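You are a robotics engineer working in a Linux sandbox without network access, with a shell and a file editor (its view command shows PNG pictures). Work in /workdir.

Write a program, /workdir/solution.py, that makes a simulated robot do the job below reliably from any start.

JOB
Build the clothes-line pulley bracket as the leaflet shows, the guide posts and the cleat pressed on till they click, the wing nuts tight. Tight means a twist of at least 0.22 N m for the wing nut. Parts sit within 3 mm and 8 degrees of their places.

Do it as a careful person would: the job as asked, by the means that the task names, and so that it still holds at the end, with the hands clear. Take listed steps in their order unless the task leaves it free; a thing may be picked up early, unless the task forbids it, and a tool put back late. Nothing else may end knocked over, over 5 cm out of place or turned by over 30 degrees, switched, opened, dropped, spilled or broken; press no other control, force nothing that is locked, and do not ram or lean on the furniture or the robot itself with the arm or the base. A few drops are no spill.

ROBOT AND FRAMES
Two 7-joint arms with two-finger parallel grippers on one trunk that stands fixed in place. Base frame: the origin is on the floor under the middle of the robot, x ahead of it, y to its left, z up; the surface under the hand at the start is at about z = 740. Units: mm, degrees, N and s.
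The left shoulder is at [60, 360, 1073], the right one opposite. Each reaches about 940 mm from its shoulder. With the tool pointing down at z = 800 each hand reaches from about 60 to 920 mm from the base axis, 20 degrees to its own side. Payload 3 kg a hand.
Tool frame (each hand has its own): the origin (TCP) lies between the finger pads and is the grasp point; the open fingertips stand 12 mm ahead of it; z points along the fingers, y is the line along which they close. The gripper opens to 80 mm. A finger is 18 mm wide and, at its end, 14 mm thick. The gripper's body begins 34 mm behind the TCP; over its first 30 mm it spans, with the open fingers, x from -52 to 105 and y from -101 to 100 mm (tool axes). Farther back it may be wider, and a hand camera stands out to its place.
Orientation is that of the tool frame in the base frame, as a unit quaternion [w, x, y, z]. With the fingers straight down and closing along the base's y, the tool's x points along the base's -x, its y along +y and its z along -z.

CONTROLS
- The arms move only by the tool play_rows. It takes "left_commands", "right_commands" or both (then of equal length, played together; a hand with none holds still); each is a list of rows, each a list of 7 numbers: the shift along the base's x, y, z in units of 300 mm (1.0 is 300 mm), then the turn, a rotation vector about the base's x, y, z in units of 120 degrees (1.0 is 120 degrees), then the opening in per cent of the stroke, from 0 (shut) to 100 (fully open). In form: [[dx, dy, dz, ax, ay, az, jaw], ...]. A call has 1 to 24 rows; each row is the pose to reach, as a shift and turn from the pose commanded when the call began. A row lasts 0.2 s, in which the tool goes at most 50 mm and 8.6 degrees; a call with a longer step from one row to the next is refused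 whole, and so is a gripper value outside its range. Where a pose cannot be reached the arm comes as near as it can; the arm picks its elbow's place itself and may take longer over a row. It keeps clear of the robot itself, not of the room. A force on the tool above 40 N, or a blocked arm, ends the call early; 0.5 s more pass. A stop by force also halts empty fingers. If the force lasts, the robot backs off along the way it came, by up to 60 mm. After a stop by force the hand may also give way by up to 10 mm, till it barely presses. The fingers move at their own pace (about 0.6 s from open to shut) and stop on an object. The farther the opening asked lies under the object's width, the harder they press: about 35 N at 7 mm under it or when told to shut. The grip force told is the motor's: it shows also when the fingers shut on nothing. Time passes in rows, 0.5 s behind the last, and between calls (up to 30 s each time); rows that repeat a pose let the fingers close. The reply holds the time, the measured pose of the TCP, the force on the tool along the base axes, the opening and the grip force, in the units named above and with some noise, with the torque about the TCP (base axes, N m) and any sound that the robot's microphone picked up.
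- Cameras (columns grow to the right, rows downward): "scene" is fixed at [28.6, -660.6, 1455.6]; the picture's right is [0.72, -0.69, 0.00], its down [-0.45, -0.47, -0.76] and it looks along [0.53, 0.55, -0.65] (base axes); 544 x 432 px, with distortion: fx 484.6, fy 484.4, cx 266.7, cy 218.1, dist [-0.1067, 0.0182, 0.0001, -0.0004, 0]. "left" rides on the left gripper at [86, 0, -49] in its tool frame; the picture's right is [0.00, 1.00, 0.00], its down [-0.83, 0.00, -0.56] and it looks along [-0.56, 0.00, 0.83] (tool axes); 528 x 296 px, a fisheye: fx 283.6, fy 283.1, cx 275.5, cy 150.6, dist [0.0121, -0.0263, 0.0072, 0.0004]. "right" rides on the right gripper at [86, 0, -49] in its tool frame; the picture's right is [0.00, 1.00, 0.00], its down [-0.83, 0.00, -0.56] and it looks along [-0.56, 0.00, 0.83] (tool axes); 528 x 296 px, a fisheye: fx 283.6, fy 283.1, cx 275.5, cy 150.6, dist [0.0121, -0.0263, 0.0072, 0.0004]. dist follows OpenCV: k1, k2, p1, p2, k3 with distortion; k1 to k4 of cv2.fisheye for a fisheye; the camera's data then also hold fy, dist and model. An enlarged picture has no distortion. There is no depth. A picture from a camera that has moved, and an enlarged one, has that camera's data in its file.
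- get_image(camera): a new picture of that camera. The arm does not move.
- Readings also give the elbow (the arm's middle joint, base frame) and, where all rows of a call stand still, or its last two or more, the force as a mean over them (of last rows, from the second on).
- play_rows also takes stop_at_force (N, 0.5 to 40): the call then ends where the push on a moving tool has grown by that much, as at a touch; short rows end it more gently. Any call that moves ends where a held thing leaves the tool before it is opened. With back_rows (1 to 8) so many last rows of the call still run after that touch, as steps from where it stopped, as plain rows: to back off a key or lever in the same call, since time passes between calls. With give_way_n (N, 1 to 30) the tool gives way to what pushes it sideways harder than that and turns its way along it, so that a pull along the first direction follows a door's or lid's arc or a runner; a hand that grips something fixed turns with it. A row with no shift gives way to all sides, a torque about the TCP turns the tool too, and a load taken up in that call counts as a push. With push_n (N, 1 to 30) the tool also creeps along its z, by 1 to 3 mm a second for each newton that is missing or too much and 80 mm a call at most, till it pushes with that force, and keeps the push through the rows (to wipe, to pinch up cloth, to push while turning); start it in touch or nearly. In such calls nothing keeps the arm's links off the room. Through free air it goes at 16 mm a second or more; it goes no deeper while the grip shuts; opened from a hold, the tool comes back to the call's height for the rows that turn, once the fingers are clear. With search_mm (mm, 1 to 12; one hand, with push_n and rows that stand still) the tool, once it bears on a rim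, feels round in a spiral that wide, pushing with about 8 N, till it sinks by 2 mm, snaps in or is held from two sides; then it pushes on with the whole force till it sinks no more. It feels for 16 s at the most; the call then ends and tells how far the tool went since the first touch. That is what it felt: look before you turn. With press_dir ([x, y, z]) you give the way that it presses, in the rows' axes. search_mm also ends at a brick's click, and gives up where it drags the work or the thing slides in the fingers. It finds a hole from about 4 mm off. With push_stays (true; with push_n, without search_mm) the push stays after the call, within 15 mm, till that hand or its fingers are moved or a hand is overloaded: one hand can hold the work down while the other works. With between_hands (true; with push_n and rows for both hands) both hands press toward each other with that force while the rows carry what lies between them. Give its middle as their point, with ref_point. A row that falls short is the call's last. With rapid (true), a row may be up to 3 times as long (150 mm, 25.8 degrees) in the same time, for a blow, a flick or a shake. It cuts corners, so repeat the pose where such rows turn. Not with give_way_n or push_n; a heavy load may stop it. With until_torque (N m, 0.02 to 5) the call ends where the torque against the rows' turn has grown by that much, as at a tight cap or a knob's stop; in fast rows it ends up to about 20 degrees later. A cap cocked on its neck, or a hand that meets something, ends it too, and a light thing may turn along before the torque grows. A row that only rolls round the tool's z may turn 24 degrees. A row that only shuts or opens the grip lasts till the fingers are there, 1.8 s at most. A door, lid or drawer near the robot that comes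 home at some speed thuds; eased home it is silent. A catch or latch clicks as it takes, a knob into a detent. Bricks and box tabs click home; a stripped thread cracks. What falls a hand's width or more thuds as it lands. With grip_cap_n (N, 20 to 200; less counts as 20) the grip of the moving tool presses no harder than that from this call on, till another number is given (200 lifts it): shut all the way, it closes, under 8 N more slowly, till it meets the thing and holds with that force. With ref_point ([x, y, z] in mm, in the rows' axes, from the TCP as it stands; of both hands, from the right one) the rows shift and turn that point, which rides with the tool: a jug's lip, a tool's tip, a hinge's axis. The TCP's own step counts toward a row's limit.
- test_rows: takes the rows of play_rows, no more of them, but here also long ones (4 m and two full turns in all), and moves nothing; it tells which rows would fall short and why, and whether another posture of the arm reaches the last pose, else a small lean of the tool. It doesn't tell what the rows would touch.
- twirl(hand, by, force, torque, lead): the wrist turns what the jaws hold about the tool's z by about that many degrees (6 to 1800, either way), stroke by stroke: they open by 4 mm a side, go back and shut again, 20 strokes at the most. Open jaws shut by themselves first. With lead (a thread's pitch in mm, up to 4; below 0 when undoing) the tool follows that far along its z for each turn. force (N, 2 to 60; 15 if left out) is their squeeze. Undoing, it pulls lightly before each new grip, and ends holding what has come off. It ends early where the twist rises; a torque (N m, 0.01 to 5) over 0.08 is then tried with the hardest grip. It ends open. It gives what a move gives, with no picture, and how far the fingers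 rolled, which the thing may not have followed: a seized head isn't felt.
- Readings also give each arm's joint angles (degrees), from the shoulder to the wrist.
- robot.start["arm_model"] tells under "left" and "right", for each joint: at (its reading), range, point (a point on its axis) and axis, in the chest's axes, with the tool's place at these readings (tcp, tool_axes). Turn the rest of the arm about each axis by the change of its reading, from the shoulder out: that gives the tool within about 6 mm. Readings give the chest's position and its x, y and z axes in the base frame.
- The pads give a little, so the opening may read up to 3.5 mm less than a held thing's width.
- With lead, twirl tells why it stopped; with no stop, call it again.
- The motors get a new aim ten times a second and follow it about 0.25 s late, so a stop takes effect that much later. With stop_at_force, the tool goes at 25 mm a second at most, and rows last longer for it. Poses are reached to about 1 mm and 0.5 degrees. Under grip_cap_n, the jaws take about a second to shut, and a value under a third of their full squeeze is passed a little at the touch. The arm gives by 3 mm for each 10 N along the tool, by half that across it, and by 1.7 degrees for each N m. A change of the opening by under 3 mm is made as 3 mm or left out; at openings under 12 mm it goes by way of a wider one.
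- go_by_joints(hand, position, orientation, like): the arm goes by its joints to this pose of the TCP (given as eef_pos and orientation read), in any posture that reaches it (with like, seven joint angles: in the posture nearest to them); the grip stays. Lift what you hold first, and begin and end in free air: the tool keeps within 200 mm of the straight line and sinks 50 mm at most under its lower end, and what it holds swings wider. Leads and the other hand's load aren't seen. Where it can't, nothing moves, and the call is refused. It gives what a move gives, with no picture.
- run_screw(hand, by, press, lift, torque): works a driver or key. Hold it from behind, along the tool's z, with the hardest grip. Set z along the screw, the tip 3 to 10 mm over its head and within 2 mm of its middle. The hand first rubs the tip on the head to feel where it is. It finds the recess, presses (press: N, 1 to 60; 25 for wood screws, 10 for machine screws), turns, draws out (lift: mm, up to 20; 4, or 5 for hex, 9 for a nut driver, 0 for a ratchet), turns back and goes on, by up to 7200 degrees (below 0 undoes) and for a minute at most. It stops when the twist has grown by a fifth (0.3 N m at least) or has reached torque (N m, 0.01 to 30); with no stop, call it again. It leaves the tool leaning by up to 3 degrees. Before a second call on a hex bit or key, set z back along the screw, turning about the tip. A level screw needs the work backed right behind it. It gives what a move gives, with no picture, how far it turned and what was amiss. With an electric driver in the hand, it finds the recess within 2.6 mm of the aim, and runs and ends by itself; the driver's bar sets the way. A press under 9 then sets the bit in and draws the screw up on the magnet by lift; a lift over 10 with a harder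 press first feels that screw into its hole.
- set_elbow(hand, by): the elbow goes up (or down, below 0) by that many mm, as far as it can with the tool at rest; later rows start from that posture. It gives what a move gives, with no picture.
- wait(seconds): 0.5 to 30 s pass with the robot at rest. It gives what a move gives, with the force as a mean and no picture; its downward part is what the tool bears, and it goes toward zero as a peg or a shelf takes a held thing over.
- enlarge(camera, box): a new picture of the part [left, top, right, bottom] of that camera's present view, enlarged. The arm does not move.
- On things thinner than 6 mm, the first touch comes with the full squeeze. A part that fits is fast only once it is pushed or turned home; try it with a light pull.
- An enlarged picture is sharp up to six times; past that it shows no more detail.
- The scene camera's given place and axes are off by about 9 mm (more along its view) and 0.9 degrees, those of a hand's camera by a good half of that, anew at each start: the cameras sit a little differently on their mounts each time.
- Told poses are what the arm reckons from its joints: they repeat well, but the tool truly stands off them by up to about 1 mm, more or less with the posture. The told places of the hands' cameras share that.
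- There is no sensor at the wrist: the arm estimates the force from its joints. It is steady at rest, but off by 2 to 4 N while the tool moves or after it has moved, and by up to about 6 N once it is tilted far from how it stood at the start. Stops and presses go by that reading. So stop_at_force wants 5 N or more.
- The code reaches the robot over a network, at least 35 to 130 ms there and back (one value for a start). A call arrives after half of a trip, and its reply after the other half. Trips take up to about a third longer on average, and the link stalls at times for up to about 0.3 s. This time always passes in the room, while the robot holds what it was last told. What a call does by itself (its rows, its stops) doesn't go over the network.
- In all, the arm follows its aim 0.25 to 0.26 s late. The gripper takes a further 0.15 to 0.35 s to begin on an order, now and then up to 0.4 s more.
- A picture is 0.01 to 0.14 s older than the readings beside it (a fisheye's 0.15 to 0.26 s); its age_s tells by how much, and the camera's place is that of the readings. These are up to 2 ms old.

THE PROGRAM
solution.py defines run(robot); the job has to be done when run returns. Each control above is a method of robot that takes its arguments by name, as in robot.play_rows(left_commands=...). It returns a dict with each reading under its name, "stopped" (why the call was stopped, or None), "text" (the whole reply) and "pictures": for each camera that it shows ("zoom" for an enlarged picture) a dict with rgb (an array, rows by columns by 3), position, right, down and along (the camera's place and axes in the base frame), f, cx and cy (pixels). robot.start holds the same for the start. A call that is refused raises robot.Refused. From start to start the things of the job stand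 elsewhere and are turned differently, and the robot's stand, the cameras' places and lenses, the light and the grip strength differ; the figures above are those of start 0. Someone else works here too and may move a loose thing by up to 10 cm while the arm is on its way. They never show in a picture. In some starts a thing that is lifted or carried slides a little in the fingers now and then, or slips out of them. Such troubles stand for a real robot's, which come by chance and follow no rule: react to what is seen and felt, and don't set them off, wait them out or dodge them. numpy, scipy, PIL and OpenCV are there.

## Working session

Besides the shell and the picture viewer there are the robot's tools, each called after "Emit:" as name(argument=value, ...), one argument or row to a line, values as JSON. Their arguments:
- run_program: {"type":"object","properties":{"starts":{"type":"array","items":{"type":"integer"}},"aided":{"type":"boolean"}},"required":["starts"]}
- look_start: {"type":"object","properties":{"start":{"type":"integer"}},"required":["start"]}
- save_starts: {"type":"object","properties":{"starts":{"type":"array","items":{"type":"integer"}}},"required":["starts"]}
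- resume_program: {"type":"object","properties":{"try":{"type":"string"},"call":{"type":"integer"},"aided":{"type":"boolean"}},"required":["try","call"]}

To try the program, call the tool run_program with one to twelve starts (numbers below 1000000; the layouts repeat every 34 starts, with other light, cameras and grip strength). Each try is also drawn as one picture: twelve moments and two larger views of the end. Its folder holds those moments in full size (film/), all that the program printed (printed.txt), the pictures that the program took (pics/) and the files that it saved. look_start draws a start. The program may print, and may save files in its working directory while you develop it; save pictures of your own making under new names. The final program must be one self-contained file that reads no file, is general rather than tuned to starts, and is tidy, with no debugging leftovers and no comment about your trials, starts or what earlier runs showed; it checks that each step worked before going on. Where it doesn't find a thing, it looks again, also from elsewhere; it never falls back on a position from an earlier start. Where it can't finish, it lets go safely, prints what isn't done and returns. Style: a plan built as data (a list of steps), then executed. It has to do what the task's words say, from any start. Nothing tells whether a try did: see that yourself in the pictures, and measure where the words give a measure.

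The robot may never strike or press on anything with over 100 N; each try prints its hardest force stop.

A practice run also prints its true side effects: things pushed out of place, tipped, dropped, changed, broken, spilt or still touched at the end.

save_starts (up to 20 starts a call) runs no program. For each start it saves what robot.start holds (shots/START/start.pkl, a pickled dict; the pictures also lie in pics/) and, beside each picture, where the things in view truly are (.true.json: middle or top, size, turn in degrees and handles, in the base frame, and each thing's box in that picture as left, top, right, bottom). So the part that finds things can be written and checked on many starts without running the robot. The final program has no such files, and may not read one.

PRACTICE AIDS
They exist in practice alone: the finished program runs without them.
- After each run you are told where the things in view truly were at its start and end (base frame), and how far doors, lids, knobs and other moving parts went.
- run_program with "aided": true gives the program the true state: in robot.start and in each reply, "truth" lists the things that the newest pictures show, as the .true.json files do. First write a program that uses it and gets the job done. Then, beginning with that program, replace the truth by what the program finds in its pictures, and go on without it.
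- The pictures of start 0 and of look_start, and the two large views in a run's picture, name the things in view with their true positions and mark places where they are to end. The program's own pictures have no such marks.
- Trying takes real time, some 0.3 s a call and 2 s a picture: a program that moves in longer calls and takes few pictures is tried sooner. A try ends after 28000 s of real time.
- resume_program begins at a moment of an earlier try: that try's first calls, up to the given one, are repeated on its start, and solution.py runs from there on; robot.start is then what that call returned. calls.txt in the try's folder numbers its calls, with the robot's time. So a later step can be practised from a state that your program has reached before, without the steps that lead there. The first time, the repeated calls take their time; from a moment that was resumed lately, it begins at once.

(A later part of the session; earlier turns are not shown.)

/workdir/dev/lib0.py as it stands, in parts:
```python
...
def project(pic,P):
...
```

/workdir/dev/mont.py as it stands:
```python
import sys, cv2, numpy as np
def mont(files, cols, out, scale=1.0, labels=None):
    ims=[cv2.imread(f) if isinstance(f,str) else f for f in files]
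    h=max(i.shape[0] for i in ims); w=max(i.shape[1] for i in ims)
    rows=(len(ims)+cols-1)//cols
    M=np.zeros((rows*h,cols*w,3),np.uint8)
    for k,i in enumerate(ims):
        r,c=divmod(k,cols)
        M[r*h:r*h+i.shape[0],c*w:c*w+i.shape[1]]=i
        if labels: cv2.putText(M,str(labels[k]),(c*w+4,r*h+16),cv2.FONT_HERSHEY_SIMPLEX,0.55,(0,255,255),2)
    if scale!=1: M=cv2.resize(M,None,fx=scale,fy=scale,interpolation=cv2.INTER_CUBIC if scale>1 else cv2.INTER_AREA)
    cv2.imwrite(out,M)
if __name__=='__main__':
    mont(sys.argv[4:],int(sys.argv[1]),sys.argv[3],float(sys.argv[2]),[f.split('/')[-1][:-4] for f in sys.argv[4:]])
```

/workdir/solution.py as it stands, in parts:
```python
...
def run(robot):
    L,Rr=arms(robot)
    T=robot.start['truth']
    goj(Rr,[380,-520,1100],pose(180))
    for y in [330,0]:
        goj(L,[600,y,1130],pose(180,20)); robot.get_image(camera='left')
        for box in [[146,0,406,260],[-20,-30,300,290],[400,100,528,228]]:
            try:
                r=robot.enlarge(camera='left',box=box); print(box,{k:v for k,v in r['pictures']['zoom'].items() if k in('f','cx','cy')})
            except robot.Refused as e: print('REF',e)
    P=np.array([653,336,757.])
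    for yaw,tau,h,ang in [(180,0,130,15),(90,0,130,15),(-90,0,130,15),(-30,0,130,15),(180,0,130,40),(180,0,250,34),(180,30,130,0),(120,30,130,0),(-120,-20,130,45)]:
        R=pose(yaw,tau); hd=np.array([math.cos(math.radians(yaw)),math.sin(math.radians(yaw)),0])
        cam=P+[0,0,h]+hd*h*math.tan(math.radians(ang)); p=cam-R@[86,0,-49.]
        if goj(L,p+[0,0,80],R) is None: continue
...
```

Emit:
run_program(
  starts=[0],
  aided=true,
)

```text
start 0: the program crashed; ended at 11 s after 14 calls; force stops 0; side effects: none; picture: runs/006_start0/film.png
truly, at the start (base frame, mm): pulley bracket arm middle [492.0, -14.0, 771.0], turned -93.0 degrees; keeper bar middle [619.0, 44.0, 758.0], turned -106.0 degrees; flanged bush middle [405.0, -185.0, 751.0], turned -95.0 degrees; line pulley middle [723.0, 162.0, 748.0], turned 140.0 degrees; flanged bush middle [624.0, -189.0, 751.0], turned -86.0 degrees; line pulley middle [337.0, 192.0, 748.0], turned 87.0 degrees; flanged bush middle [797.0, -433.0, 751.0], turned -66.0 degrees; line pulley middle [653.0, 336.0, 748.0], turned -107.0 degrees; flanged bush middle [391.0, -375.0, 751.0], turned -71.0 degrees; line pulley middle [873.0, 294.0, 748.0], turned 84.0 degrees; wing nut middle [663.0, -358.0, 748.0], turned 154.0 degrees; wing nut middle [665.0, -151.0, 748.0], turned -180.0 degrees; wing nut middle [712.0, -240.0, 748.0], turned 169.0 degrees; wing nut middle [527.0, -379.0, 748.0], turned 92.0 degrees; guide post middle [459.0, 269.0, 747.0], turned -34.0 degrees; guide post middle [768.0, 360.0, 747.0], turned 127.0 degrees
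truly, at the end (base frame, mm): pulley bracket arm middle [492.0, -14.0, 771.0], turned -93.0 degrees; keeper bar middle [619.0, 44.0, 758.0], turned -106.0 degrees; flanged bush middle [405.0, -185.0, 751.0], turned -95.0 degrees; line pulley middle [723.0, 162.0, 748.0], turned 140.0 degrees; flanged bush middle [624.0, -189.0, 751.0], turned -86.0 degrees; line pulley middle [337.0, 192.0, 748.0], turned 87.0 degrees; flanged bush middle [797.0, -433.0, 751.0], turned -66.0 degrees; line pulley middle [653.0, 336.0, 748.0], turned -107.0 degrees; flanged bush middle [391.0, -375.0, 751.0], turned -71.0 degrees; line pulley middle [873.0, 294.0, 748.0], turned 84.0 degrees; wing nut middle [663.0, -358.0, 748.0], turned 154.0 degrees; wing nut middle [665.0, -151.0, 748.0], turned -180.0 degrees; wing nut middle [712.0, -240.0, 748.0], turned 169.0 degrees; wing nut middle [527.0, -379.0, 748.0], turned 92.0 degrees; guide post middle [459.0, 269.0, 747.0], turned -34.0 degrees; guide post middle [768.0, 360.0, 747.0], turned 127.0 degrees
GOJ 2.5 [ 380 -520 1100] [-27. -36.   0. 148.   0.  67. -27.] [-27.7, -35.3, 1.1, 148.0, 0.7, 67.4, -27.1] [381.1, -520.0, 1099.8] None
GOJ 4.4 [ 600  330 1130] [ 2. 10.  1. 94.  1. 96.  3.] [2.6, 10.1, 0.2, 94.2, 0.8, 95.6, 2.9] [600.4, 331.0, 1130.5] None
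[146, 0, 406, 260] {'f': 478.2, 'cx': 262.6, 'cy': 311.9}
REF -20 is not a number from 0 to 528
[400, 100, 528, 228] {'f': 637.9, 'cx': -299.4, 'cy': 217.8}
GOJ 6.7 [ 600    0 1130] [ 28.  32.   3.  63.   9. 102.  32.] [27.3, 31.7, 4.6, 63.0, 7.8, 102.5, 32.1] [600.0, -0.5, 1130.3] None
[146, 0, 406, 260] {'f': 478.2, 'cx': 262.6, 'cy': 311.9}
REF -20 is not a number from 0 to 528
[400, 100, 528, 228] {'f': 637.9, 'cx': -299.4, 'cy': 217.8}
GOJ 9.5 [704. 336. 918.] [  2.  27.   1. 105.  -0.  48.   2.] [1.9, 26.5, 0.2, 105.2, -0.1, 48.2, 2.4] [704.5, 336.3, 918.1] None
    10.7 [1.9, 34.6, 0.2, 105.6, -0.2, 39.8, 2.4] [ 0.13339502  0.2        -0.5       ]
VIEW pulley
Traceback (most recent call last):
  File "solution.py", line 113, in run
    print('VIEW pulley'); zoom(L,P,int(283*40/np.linalg.norm(cam-P)))
                          ~~~~^^^^^^^^^^^^^^^^^^^^^^^^^^^^^^^^^^^^^^^
  File "solution.py", line 91, in zoom
    return A.r.enlarge(camera=A.h,box=[int(u-half),int(v-half),int(u+half),int(v+half)])
           ~~~~~~~~~~~^^^^^^^^^^^^^^^^^^^^^^^^^^^^^^^^^^^^^^^^^^^^^^^^^^^^^^^^^^^^^^^^^^
Refused: -28 is not a number from 0 to 296
```

```bash
cd /workdir; head -42 runs/006*/printed.txt | cut -c1-220; grep -n "no ik\|stopped\|Trace" runs/006*/printed.txt
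```

```text
GOJ 2.5 [ 380 -520 1100] [-27. -36.   0. 148.   0.  67. -27.] [-27.7, -35.3, 1.1, 148.0, 0.7, 67.4, -27.1] [381.1, -520.0, 1099.8] None
GOJ 4.4 [ 600  330 1130] [ 2. 10.  1. 94.  1. 96.  3.] [2.6, 10.1, 0.2, 94.2, 0.8, 95.6, 2.9] [600.4, 331.0, 1130.5] None
[146, 0, 406, 260] {'f': 478.2, 'cx': 262.6, 'cy': 311.9}
REF -20 is not a number from 0 to 528
[400, 100, 528, 228] {'f': 637.9, 'cx': -299.4, 'cy': 217.8}
GOJ 6.7 [ 600    0 1130] [ 28.  32.   3.  63.   9. 102.  32.] [27.3, 31.7, 4.6, 63.0, 7.8, 102.5, 32.1] [600.0, -0.5, 1130.3] None
[146, 0, 406, 260] {'f': 478.2, 'cx': 262.6, 'cy': 311.9}
REF -20 is not a number from 0 to 528
[400, 100, 528, 228] {'f': 637.9, 'cx': -299.4, 'cy': 217.8}
GOJ 9.5 [704. 336. 918.] [  2.  27.   1. 105.  -0.  48.   2.] [1.9, 26.5, 0.2, 105.2, -0.1, 48.2, 2.4] [704.5, 336.3, 918.1] None
    10.7 [1.9, 34.6, 0.2, 105.6, -0.2, 39.8, 2.4] [ 0.13339502  0.2        -0.5       ]
VIEW pulley
Traceback (most recent call last):
  File "solution.py", line 113, in run
    print('VIEW pulley'); zoom(L,P,int(283*40/np.linalg.norm(cam-P)))
                          ~~~~^^^^^^^^^^^^^^^^^^^^^^^^^^^^^^^^^^^^^^^
  File "solution.py", line 91, in zoom
    return A.r.enlarge(camera=A.h,box=[int(u-half),int(v-half),int(u+half),int(v+half)])
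           ~~~~~~~~~~~^^^^^^^^^^^^^^^^^^^^^^^^^^^^^^^^^^^^^^^^^^^^^^^^^^^^^^^^^^^^^^^^^^
Refused: -28 is not a number from 0 to 296
13:Traceback (most recent call last):
```

```bash
cd /workdir; python3 - <<'E'
for f in ['dev/lib0.py','solution.py']:
    s=open(f).read()
    s=s.replace("box=[int(u-half),int(v-half),int(u+half),int(v+half)])\ndef arms","box=[int(u-half),int(v-6),int(u+half),int(v+6)])\ndef arms")
    s=s.replace("[[146,0,406,260],[-20,-30,300,290],[400,100,528,228]]","[[146,0,406,260],[60,140,490,160]]")
    open(f,'w').write(s)
E
```

```text
(no output)
```

Emit:
run_program(
  starts=[0],
  aided=true,
)

```text
start 0: the program ran to its end; ended at 225 s after 166 calls; force stops 0; side effects: none; picture: runs/007_start0/film.png
truly, at the start (base frame, mm): pulley bracket arm middle [492.0, -14.0, 771.0], turned -93.0 degrees; keeper bar middle [619.0, 44.0, 758.0], turned -106.0 degrees; flanged bush middle [405.0, -185.0, 751.0], turned -95.0 degrees; line pulley middle [723.0, 162.0, 748.0], turned 140.0 degrees; flanged bush middle [624.0, -189.0, 751.0], turned -86.0 degrees; line pulley middle [337.0, 192.0, 748.0], turned 87.0 degrees; flanged bush middle [797.0, -433.0, 751.0], turned -66.0 degrees; line pulley middle [653.0, 336.0, 748.0], turned -107.0 degrees; flanged bush middle [391.0, -375.0, 751.0], turned -71.0 degrees; line pulley middle [873.0, 294.0, 748.0], turned 84.0 degrees; wing nut middle [663.0, -358.0, 748.0], turned 154.0 degrees; wing nut middle [665.0, -151.0, 748.0], turned -180.0 degrees; wing nut middle [712.0, -240.0, 748.0], turned 169.0 degrees; wing nut middle [527.0, -379.0, 748.0], turned 92.0 degrees; guide post middle [459.0, 269.0, 747.0], turned -34.0 degrees; guide post middle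 [768.0, 360.0, 747.0], turned 127.0 degrees
truly, at the end (base frame, mm): pulley bracket arm middle [492.0, -14.0, 771.0], turned -93.0 degrees; keeper bar middle [619.0, 44.0, 758.0], turned -106.0 degrees; flanged bush middle [405.0, -185.0, 751.0], turned -95.0 degrees; line pulley middle [723.0, 162.0, 748.0], turned 140.0 degrees; flanged bush middle [624.0, -189.0, 751.0], turned -86.0 degrees; line pulley middle [337.0, 192.0, 748.0], turned 87.0 degrees; flanged bush middle [797.0, -433.0, 751.0], turned -66.0 degrees; line pulley middle [653.0, 336.0, 748.0], turned -107.0 degrees; flanged bush middle [391.0, -375.0, 751.0], turned -71.0 degrees; line pulley middle [873.0, 294.0, 748.0], turned 84.0 degrees; wing nut middle [663.0, -358.0, 748.0], turned 154.0 degrees; wing nut middle [665.0, -151.0, 748.0], turned -180.0 degrees; wing nut middle [712.0, -240.0, 748.0], turned 169.0 degrees; wing nut middle [527.0, -379.0, 748.0], turned 92.0 degrees; guide post middle [459.0, 269.0, 747.0], turned -34.0 degrees; guide post middle [768.0, 360.0, 747.0], turned 127.0 degrees
-1.0, 68.7, 0.8, 54.0, 42.1] [0.09289519 0.1        0.5       ]
VIEW nut
GOJ 168.8 [ 380  520 1100] [-27. -36.   0. 148.   0.  67. -27.] [-27.8, -35.4, 1.1, 148.1, 0.8, 67.4, -27.3] [380.1, 519.9, 1099.7] None
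no ik [ 899.97818473 -275.          854.56475521]
GOJ 172.9 [ 805. -275.  871.] [ 6. 50.  0. 73. -0. 57.  7.] [5.8, 49.6, 1.0, 73.0, -1.0, 57.5, 7.2] [804.9, -275.1, 870.9] None
    174.1 [5.8, 55.2, 0.9, 72.2, -1.1, 52.7, 7.2] [-0.30710481 -0.5         0.2       ]
VIEW cleat
GOJ 177.6 [ 838. -296.  871.] [  6.  58.  -2.  58.   2.  64. -56.] [6.1, 57.8, -2.4, 58.0, 2.2, 64.4, -56.2] [837.6, -296.2, 871.4] None
    178.9 [5.9, 63.5, -2.0, 56.8, 2.1, 60.0, -56.0] [-0.5        -0.41539031  0.1       ]
VIEW cleat
GOJ 183.8 [ 838. -254.  871.] [ 14.  60. -11.  55.  10.  66.  64.] [14.0, 59.5, -11.5, 55.9, 11.0, 65.4, 63.4] [837.5, -254.7, 871.3] None
    185.0 [13.5, 65.4, -10.8, 54.2, 11.4, 61.1, 63.2] [ 0.3        -0.58460969 -0.7       ]
VIEW cleat
no ik [ 901.16660498 -275.          891.        ]
no ik [ 858.88498771 -224.61073072  891.        ]
GOJ 188.6 [ 781. -275.  991.] [ 7. 36.  0. 78. -0. 66.  7.] [6.7, 36.1, -0.1, 78.0, 0.2, 65.9, 6.4] [780.0, -275.9, 991.0] None
    189.8 [6.7, 39.7, -0.1, 81.1, 0.2, 59.3, 6.5] [-0.26304113 -0.6         0.        ]
VIEW cleat
GOJ 193.4 [ 577. -379.  843.] [ -3.  31.   1. 109.  -1.  71.  -1.] [-2.4, 30.8, 0.8, 108.4, -1.3, 71.0, -1.0] [577.9, -378.4, 842.4] None
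    194.6 [-1.1, 36.6, -0.1, 107.3, -2.7, 66.1, 1.6] [ 3.02181527  1.         10.93524479]
VIEW nut
GOJ 197.8 [ 482. -379.  869.] [ -4.   2.   1. 152.  -0.  26.  -3.] [-3.4, 1.9, 0.8, 152.3, 0.3, 25.7, -3.0] [482.2, -378.9, 869.3] None
    199.8 [-3.3, 12.7, 0.7, 151.4, 0.0, 16.0, -2.8] [-0.10710481  0.1         0.5       ]
VIEW nut
GOJ 205.7 [ 572. -379.  869.] [ -40.   17.   37.  135.  -19.   33. -169.] [-39.1, 16.9, 35.6, 134.6, -18.3, 32.8, -169.3] [572.1, -378.8, 868.8] None
    206.9 [-33.8, 25.7, 28.6, 133.2, -27.8, 26.5, -162.4] [-0.29289519  0.4        -0.4       ]
VIEW nut
GOJ 214.9 [ 527. -334.  869.] [ 28.   9. -24. 144.   7.  29.  88.] [24.8, 8.5, -20.9, 143.6, 6.1, 28.8, 88.9] [526.8, -334.2, 869.0] None
    216.1 [25.2, 18.7, -19.3, 142.5, 17.1, 20.9, 80.8] [-0.2        -0.39289519 -0.2       ]
VIEW nut
GOJ 222.5 [ 527. -424.  869.] [-10.   8.   2. 143.  -1.  29. -97.] [-8.5, 8.3, 0.6, 143.1, 0.2, 28.6, -98.0] [527.0, -424.5, 869.2] None
    223.7 [-8.7, 17.8, 0.7, 142.3, -0.1, 20.0, -97.8] [ 0.2        -0.60710481 -0.3       ]
VIEW nut
```

```bash
cd /workdir; grep -n "no ik\|stopped\|Trace" runs/007*/printed.txt; ls runs/007*/pics/*zoom.png | wc -l;  python3 dev/mont.py 9 0.42 dev/a.png runs/007*/pics/*zoom.png
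```

```text
83:no ik [646.04211461 -43.77585469 884.56475521]
93:no ik [ 665.         -200.97818473  842.56475521]
101:no ik [ 899.97818473 -275.          854.56475521]
111:no ik [ 901.16660498 -275.          891.        ]
112:no ik [ 858.88498771 -224.61073072  891.        ]
43
```

View /workdir/dev/a.png

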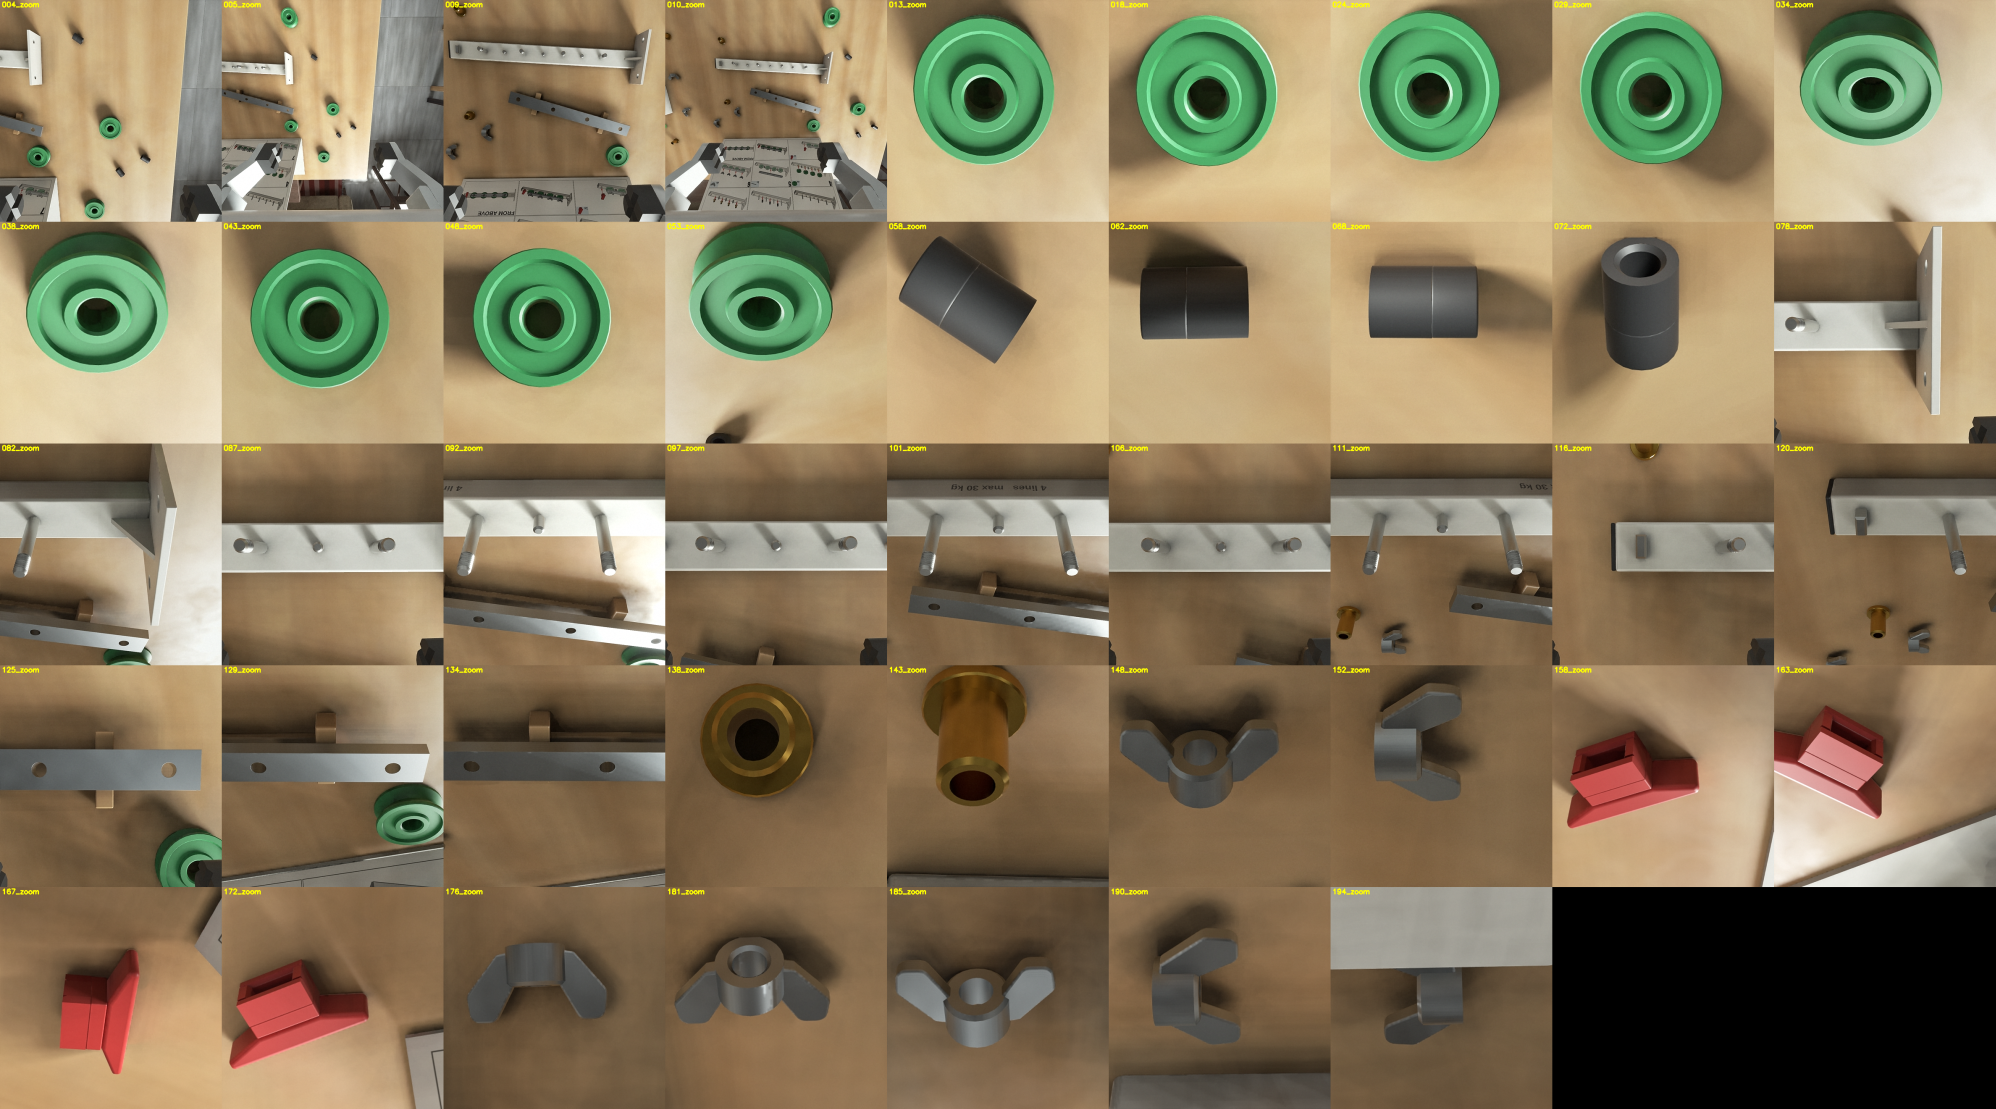

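```bash
cd /workdir; cat > dev/meas.py <<'E'
from lib0 import *
import json,glob
from scipy.optimize import least_squares
from scipy.ndimage import map_coordinates
def load(run,n,cal=None):
    f=glob.glob(f'/workdir/runs/{run:03d}_*/pics/{n:03d}_*.png')[0]
    d=json.load(open(f[:-4]+'.json')); d['rgb']=cv2.imread(f)[:,:,::-1].copy()
    if cal is not None: d=fix(d,cal)
    return d
def fix(d,cal):
    d=dict(d); R=np.array([d['right'],d['down'],d['along']]).T
    U,_,V=np.linalg.svd(R); R=U@V
    d['position']=np.array(d['position'])+R@cal[:3]; R=R@Rot.from_rotvec(np.radians(cal[3:6])).as_matrix()
    d['right'],d['down'],d['along']=R.T
    return d
def back(d,uv,z):
    uv=np.asarray(uv,float)
    r=((uv[...,0]-d['cx'])/d['f'])[...,None]*d['right']+((uv[...,1]-d['cy'])/d['f'])[...,None]*d['down']+d['along']
    return d['position']+r*((z-d['position'][2])/r[...,2])[...,None]
def green_contour(d):
    im=d['rgb'].astype(np.float32); g=cv2.GaussianBlur((im[...,1]-im[...,0])/(im[...,1]+im[...,0]+5),(0,0),0.7)
    m=(g>0.03).astype(np.uint8); c=max(cv2.findContours(m,0,1)[0],key=cv2.contourArea)[:,0].astype(float)[::6]
    n=c-c.mean(0); n/=np.linalg.norm(n,axis=1)[:,None]; t=np.arange(-4,4.01,.25)
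    P=c[:,None]+t[None,:,None]*n[:,None]
    v=np.stack([map_coordinates(im[...,k],[P[...,1],P[...,0]],order=1) for k in range(3)],-1)
    gr=np.linalg.norm(v[:,4:]-v[:,:-4],axis=2)**2; tt=t[2:-2]
    w=np.maximum(gr-0.4*gr.max(1,keepdims=True),0)
    return c+((w*tt).sum(1)/w.sum(1))[:,None]*n
if __name__=='__main__':
    ids=[13,18,24,29,34,38,43,48,53]
    D=[load(7,i) for i in ids]; C=[green_contour(d) for d in D]
    def res(x,free):
        out=[]
        for d,c in zip(D,C):
            e=fix(d,x[:6]); A=back(e,c,x[8])[:,:2]-x[6:8]; B=back(e,c,x[9])[:,:2]-x[6:8]
            # distance from the axis to the ray's segment between the two heights
            r=np.minimum(np.linalg.norm(A,axis=1),np.linalg.norm(B,axis=1))-x[10]
            out.append(r)
        return out if free else np.concatenate(out)
    x0=np.r_[np.zeros(6),653,336,756,741,26]
    s=least_squares(res,x0,args=(False,),loss='soft_l1',f_scale=0.1,x_scale=[1,1,1,.3,.3,.3,1,1,1,1,.2])
    print(s.x.round(2),[r.std().round(2) for r in res(s.x,True)])
    np.save('cal0L.npy',s.x[:6])
E
cd dev; python3 meas.py
```

```text
[ 4.6600e+00  5.4000e+00 -2.6000e-01 -2.7000e-01 -1.0000e-02  2.4000e-01
  6.5267e+02  3.3614e+02  7.5575e+02  7.3881e+02  2.5660e+01] [np.float64(0.33), np.float64(0.43), np.float64(0.28), np.float64(0.35), np.float64(0.16), np.float64(0.15), np.float64(0.31), np.float64(0.23), np.float64(0.21)]
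```

```bash
cd /workdir/dev; cat > t1.py <<'E'
from meas import *
np.set_printoptions(suppress=True,linewidth=200)
ids=[13,18,24,29,34,38,43,48,53]
D=[load(7,i) for i in ids]; C=[green_contour(d) for d in D]
def rr(d,c,cal,xy,zt,zb,r):
    e=fix(d,cal); A=back(e,c,zt)[:,:2]-xy; B=back(e,c,zb)[:,:2]-xy
    return np.minimum(np.linalg.norm(A,axis=1),np.linalg.norm(B,axis=1))-r
s=least_squares(lambda x:np.concatenate([rr(d,c,x[:6],x[6:8],*x[8:]) for d,c in zip(D,C)]),np.r_[np.zeros(6),653,336,756,741,26],loss='cauchy',f_scale=0.1,x_scale=[1,1,1,.3,.3,.3,1,1,1,1,.2]); X=s.x
print(X.round(2))
ims=[]
for d,c in zip(D,C):
    s=least_squares(lambda x:rr(d,c,X[:6],X[6:8]+x[:2],X[8]+x[2],X[9]+x[2],X[10]),np.zeros(3),loss='cauchy',f_scale=0.1)
    print(s.x.round(2),np.median(np.abs(s.fun)).round(3))
    im=d['rgb'][:,:,::-1].copy()
    for p,r in zip(c,s.fun): cv2.circle(im,tuple(np.round(p).astype(int)),2,(0,0,255) if abs(r)>.2 else (255,0,0),-1)
    ims.append(im)
from mont import mont
mont([ims[0],ims[4],ims[6]],3,'a.png')
E
python3 t1.py
```

```text
[  4.74   5.38  -0.21  -0.28   0.01   0.16 652.73 336.24 755.7  738.91  25.72]
[-0.14 -0.38 -1.31] 0.096
[ 0.19 -1.04 -1.02] 0.103
[-0.26  0.13 -1.58] 0.072
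[-0.07  0.38 -0.46] 0.097
[-0.16 -0.1   0.21] 0.073
[-0.31  0.01  0.43] 0.078
[ 0.13  0.31 -0.49] 0.087
[-0.2   0.12 -1.42] 0.064
[-0.14  0.15 -0.05] 0.08
```

View /workdir/dev/a.png

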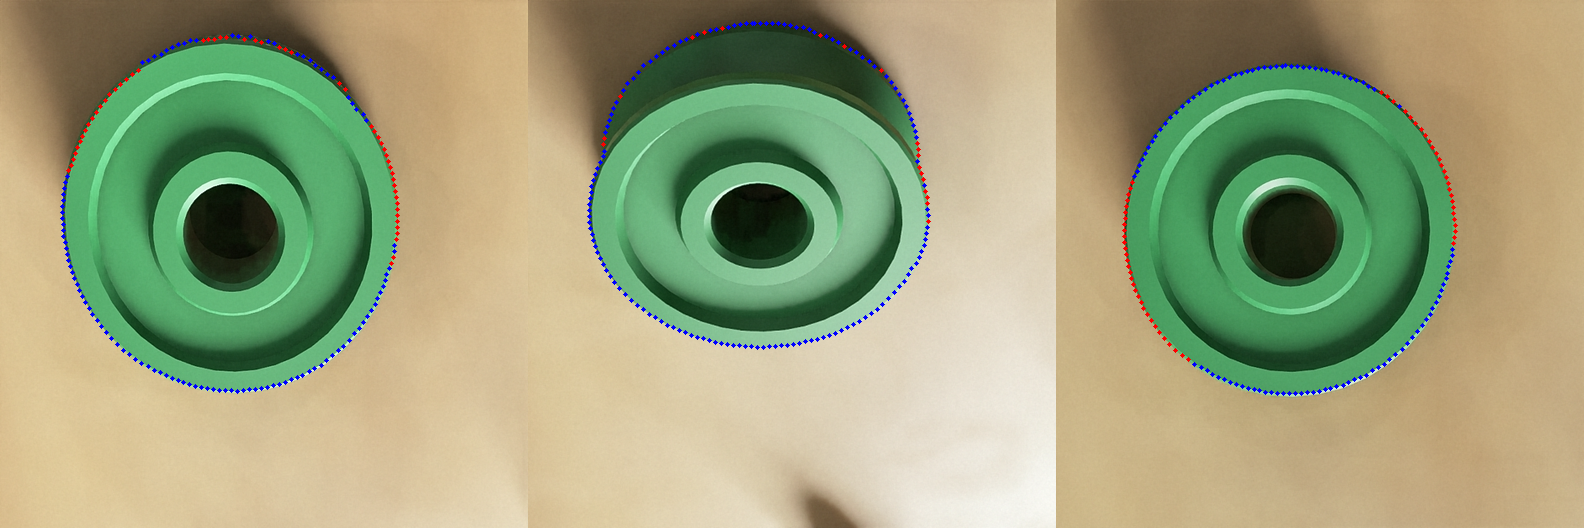

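```bash
cd /workdir/dev; cat >> meas.py <<'E'
def rect(d,O,ex,ey,half,s=12,grid=5):
    n=int(2*half*s); g=(np.arange(n)-n/2)/s
    P=np.array(O,float)+g[None,:,None]*np.array(ex,float)+g[:,None,None]*np.array(ey,float)
    uv=project(d,P).astype(np.float32)
    im=cv2.remap(d['rgb'][:,:,::-1].copy(),uv[...,0],uv[...,1],cv2.INTER_CUBIC)
    im=(255*(im/255.)**0.7).astype(np.uint8)
    ov=im.copy()
    for k in range(-int(half//grid),int(half//grid)+1):
        c=int(round(n/2+k*grid*s)); col=(255,0,255) if k==0 else (255,255,0)
        cv2.line(ov,(c,0),(c,n),col,1); cv2.line(ov,(0,c),(n,c),col,1)
        cv2.putText(im,str(k*grid),(c+1,n-4),0,0.35,(0,0,255),1); cv2.putText(im,str(k*grid),(1,c-2),0,0.35,(0,0,255),1)
    return cv2.addWeighted(im,.7,ov,.3,0)
def dirv(a): return np.array([math.cos(math.radians(a)),math.sin(math.radians(a)),0])
E
cat > t1.py <<'E'
from meas import *
from mont import mont
cal=np.array([4.7,5.4,-0.25,-0.28,0,0.2])
Z=np.array([0,0,1.])
e=dirv(-93); n=dirv(-3)
O=np.array([492,-14,0.])
ims=[]
for k,s0 in [(78,-165),(97,0),(116,165)]:
    ims.append(rect(load(7,k,cal),O+e*s0+Z*760,e,n,50,6,10))
for k,s0 in [(82,-165),(101,0),(120,165)]:
    ims.append(rect(load(7,k,cal),O+e*s0+Z*780,e,-Z,50,6,10))
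mont(ims,3,'a.png')
E
python3 t1.py
```

```text
(no output)
```

View /workdir/dev/a.png

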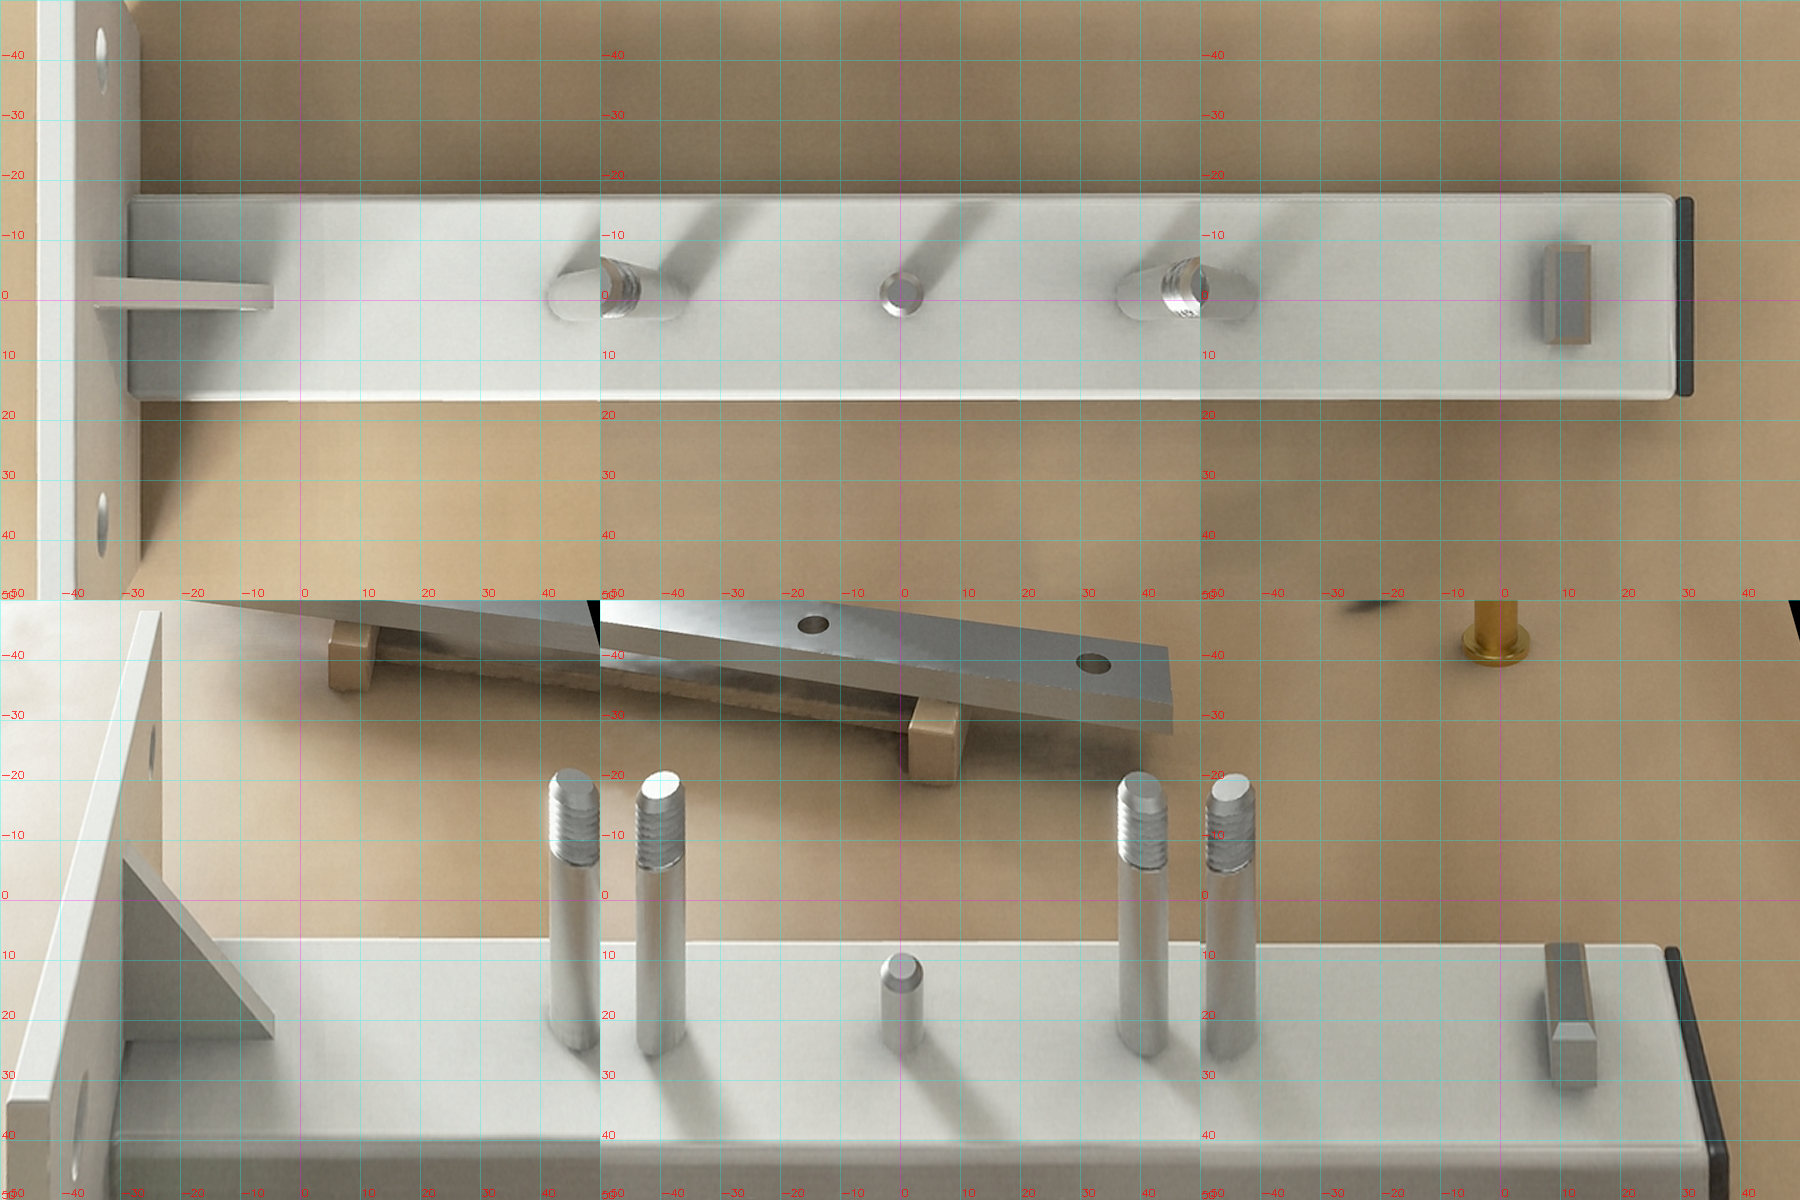

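```bash
cd /workdir/dev; cat > t1.py <<'E'
from meas import *
from mont import mont
cal=np.array([4.7,5.4,-0.25,-0.28,0,0.2])
Z=np.array([0,0,1.])
ims=[]
ims.append(rect(load(7,58,cal),[459,269,747],dirv(-34),dirv(56),15,16,2))
ims.append(rect(load(7,72,cal),np.array([459,269,747])+dirv(56)*10.5,dirv(-34),-Z,15,16,2))
ims.append(rect(load(7,143,cal),[405,-185,751],dirv(90),-Z,20,12,2))
ims.append(rect(load(7,138,cal),[405,-185,762],dirv(0),dirv(90),15,16,2))
ims.append(rect(load(7,176),[527,-379,748],dirv(92),dirv(182),24,10,4))
ims.append(rect(load(7,152,cal),[665,-151,748],dirv(180),dirv(90),24,10,4))
ims.append(rect(load(7,43,cal),[652.7,336.2,756],dirv(0),dirv(90),30,8,5))
ims.append(rect(load(7,53,cal),[652.7,336.2,748],dirv(-30),-Z,30,8,5))
ims.append(rect(load(7,125,cal),np.array([619,44,762])-dirv(-106)*85,dirv(-106),dirv(-16),60,4,10))
mont(ims,3,'a.png')
E
python3 t1.py
```

```text
(no output)
```

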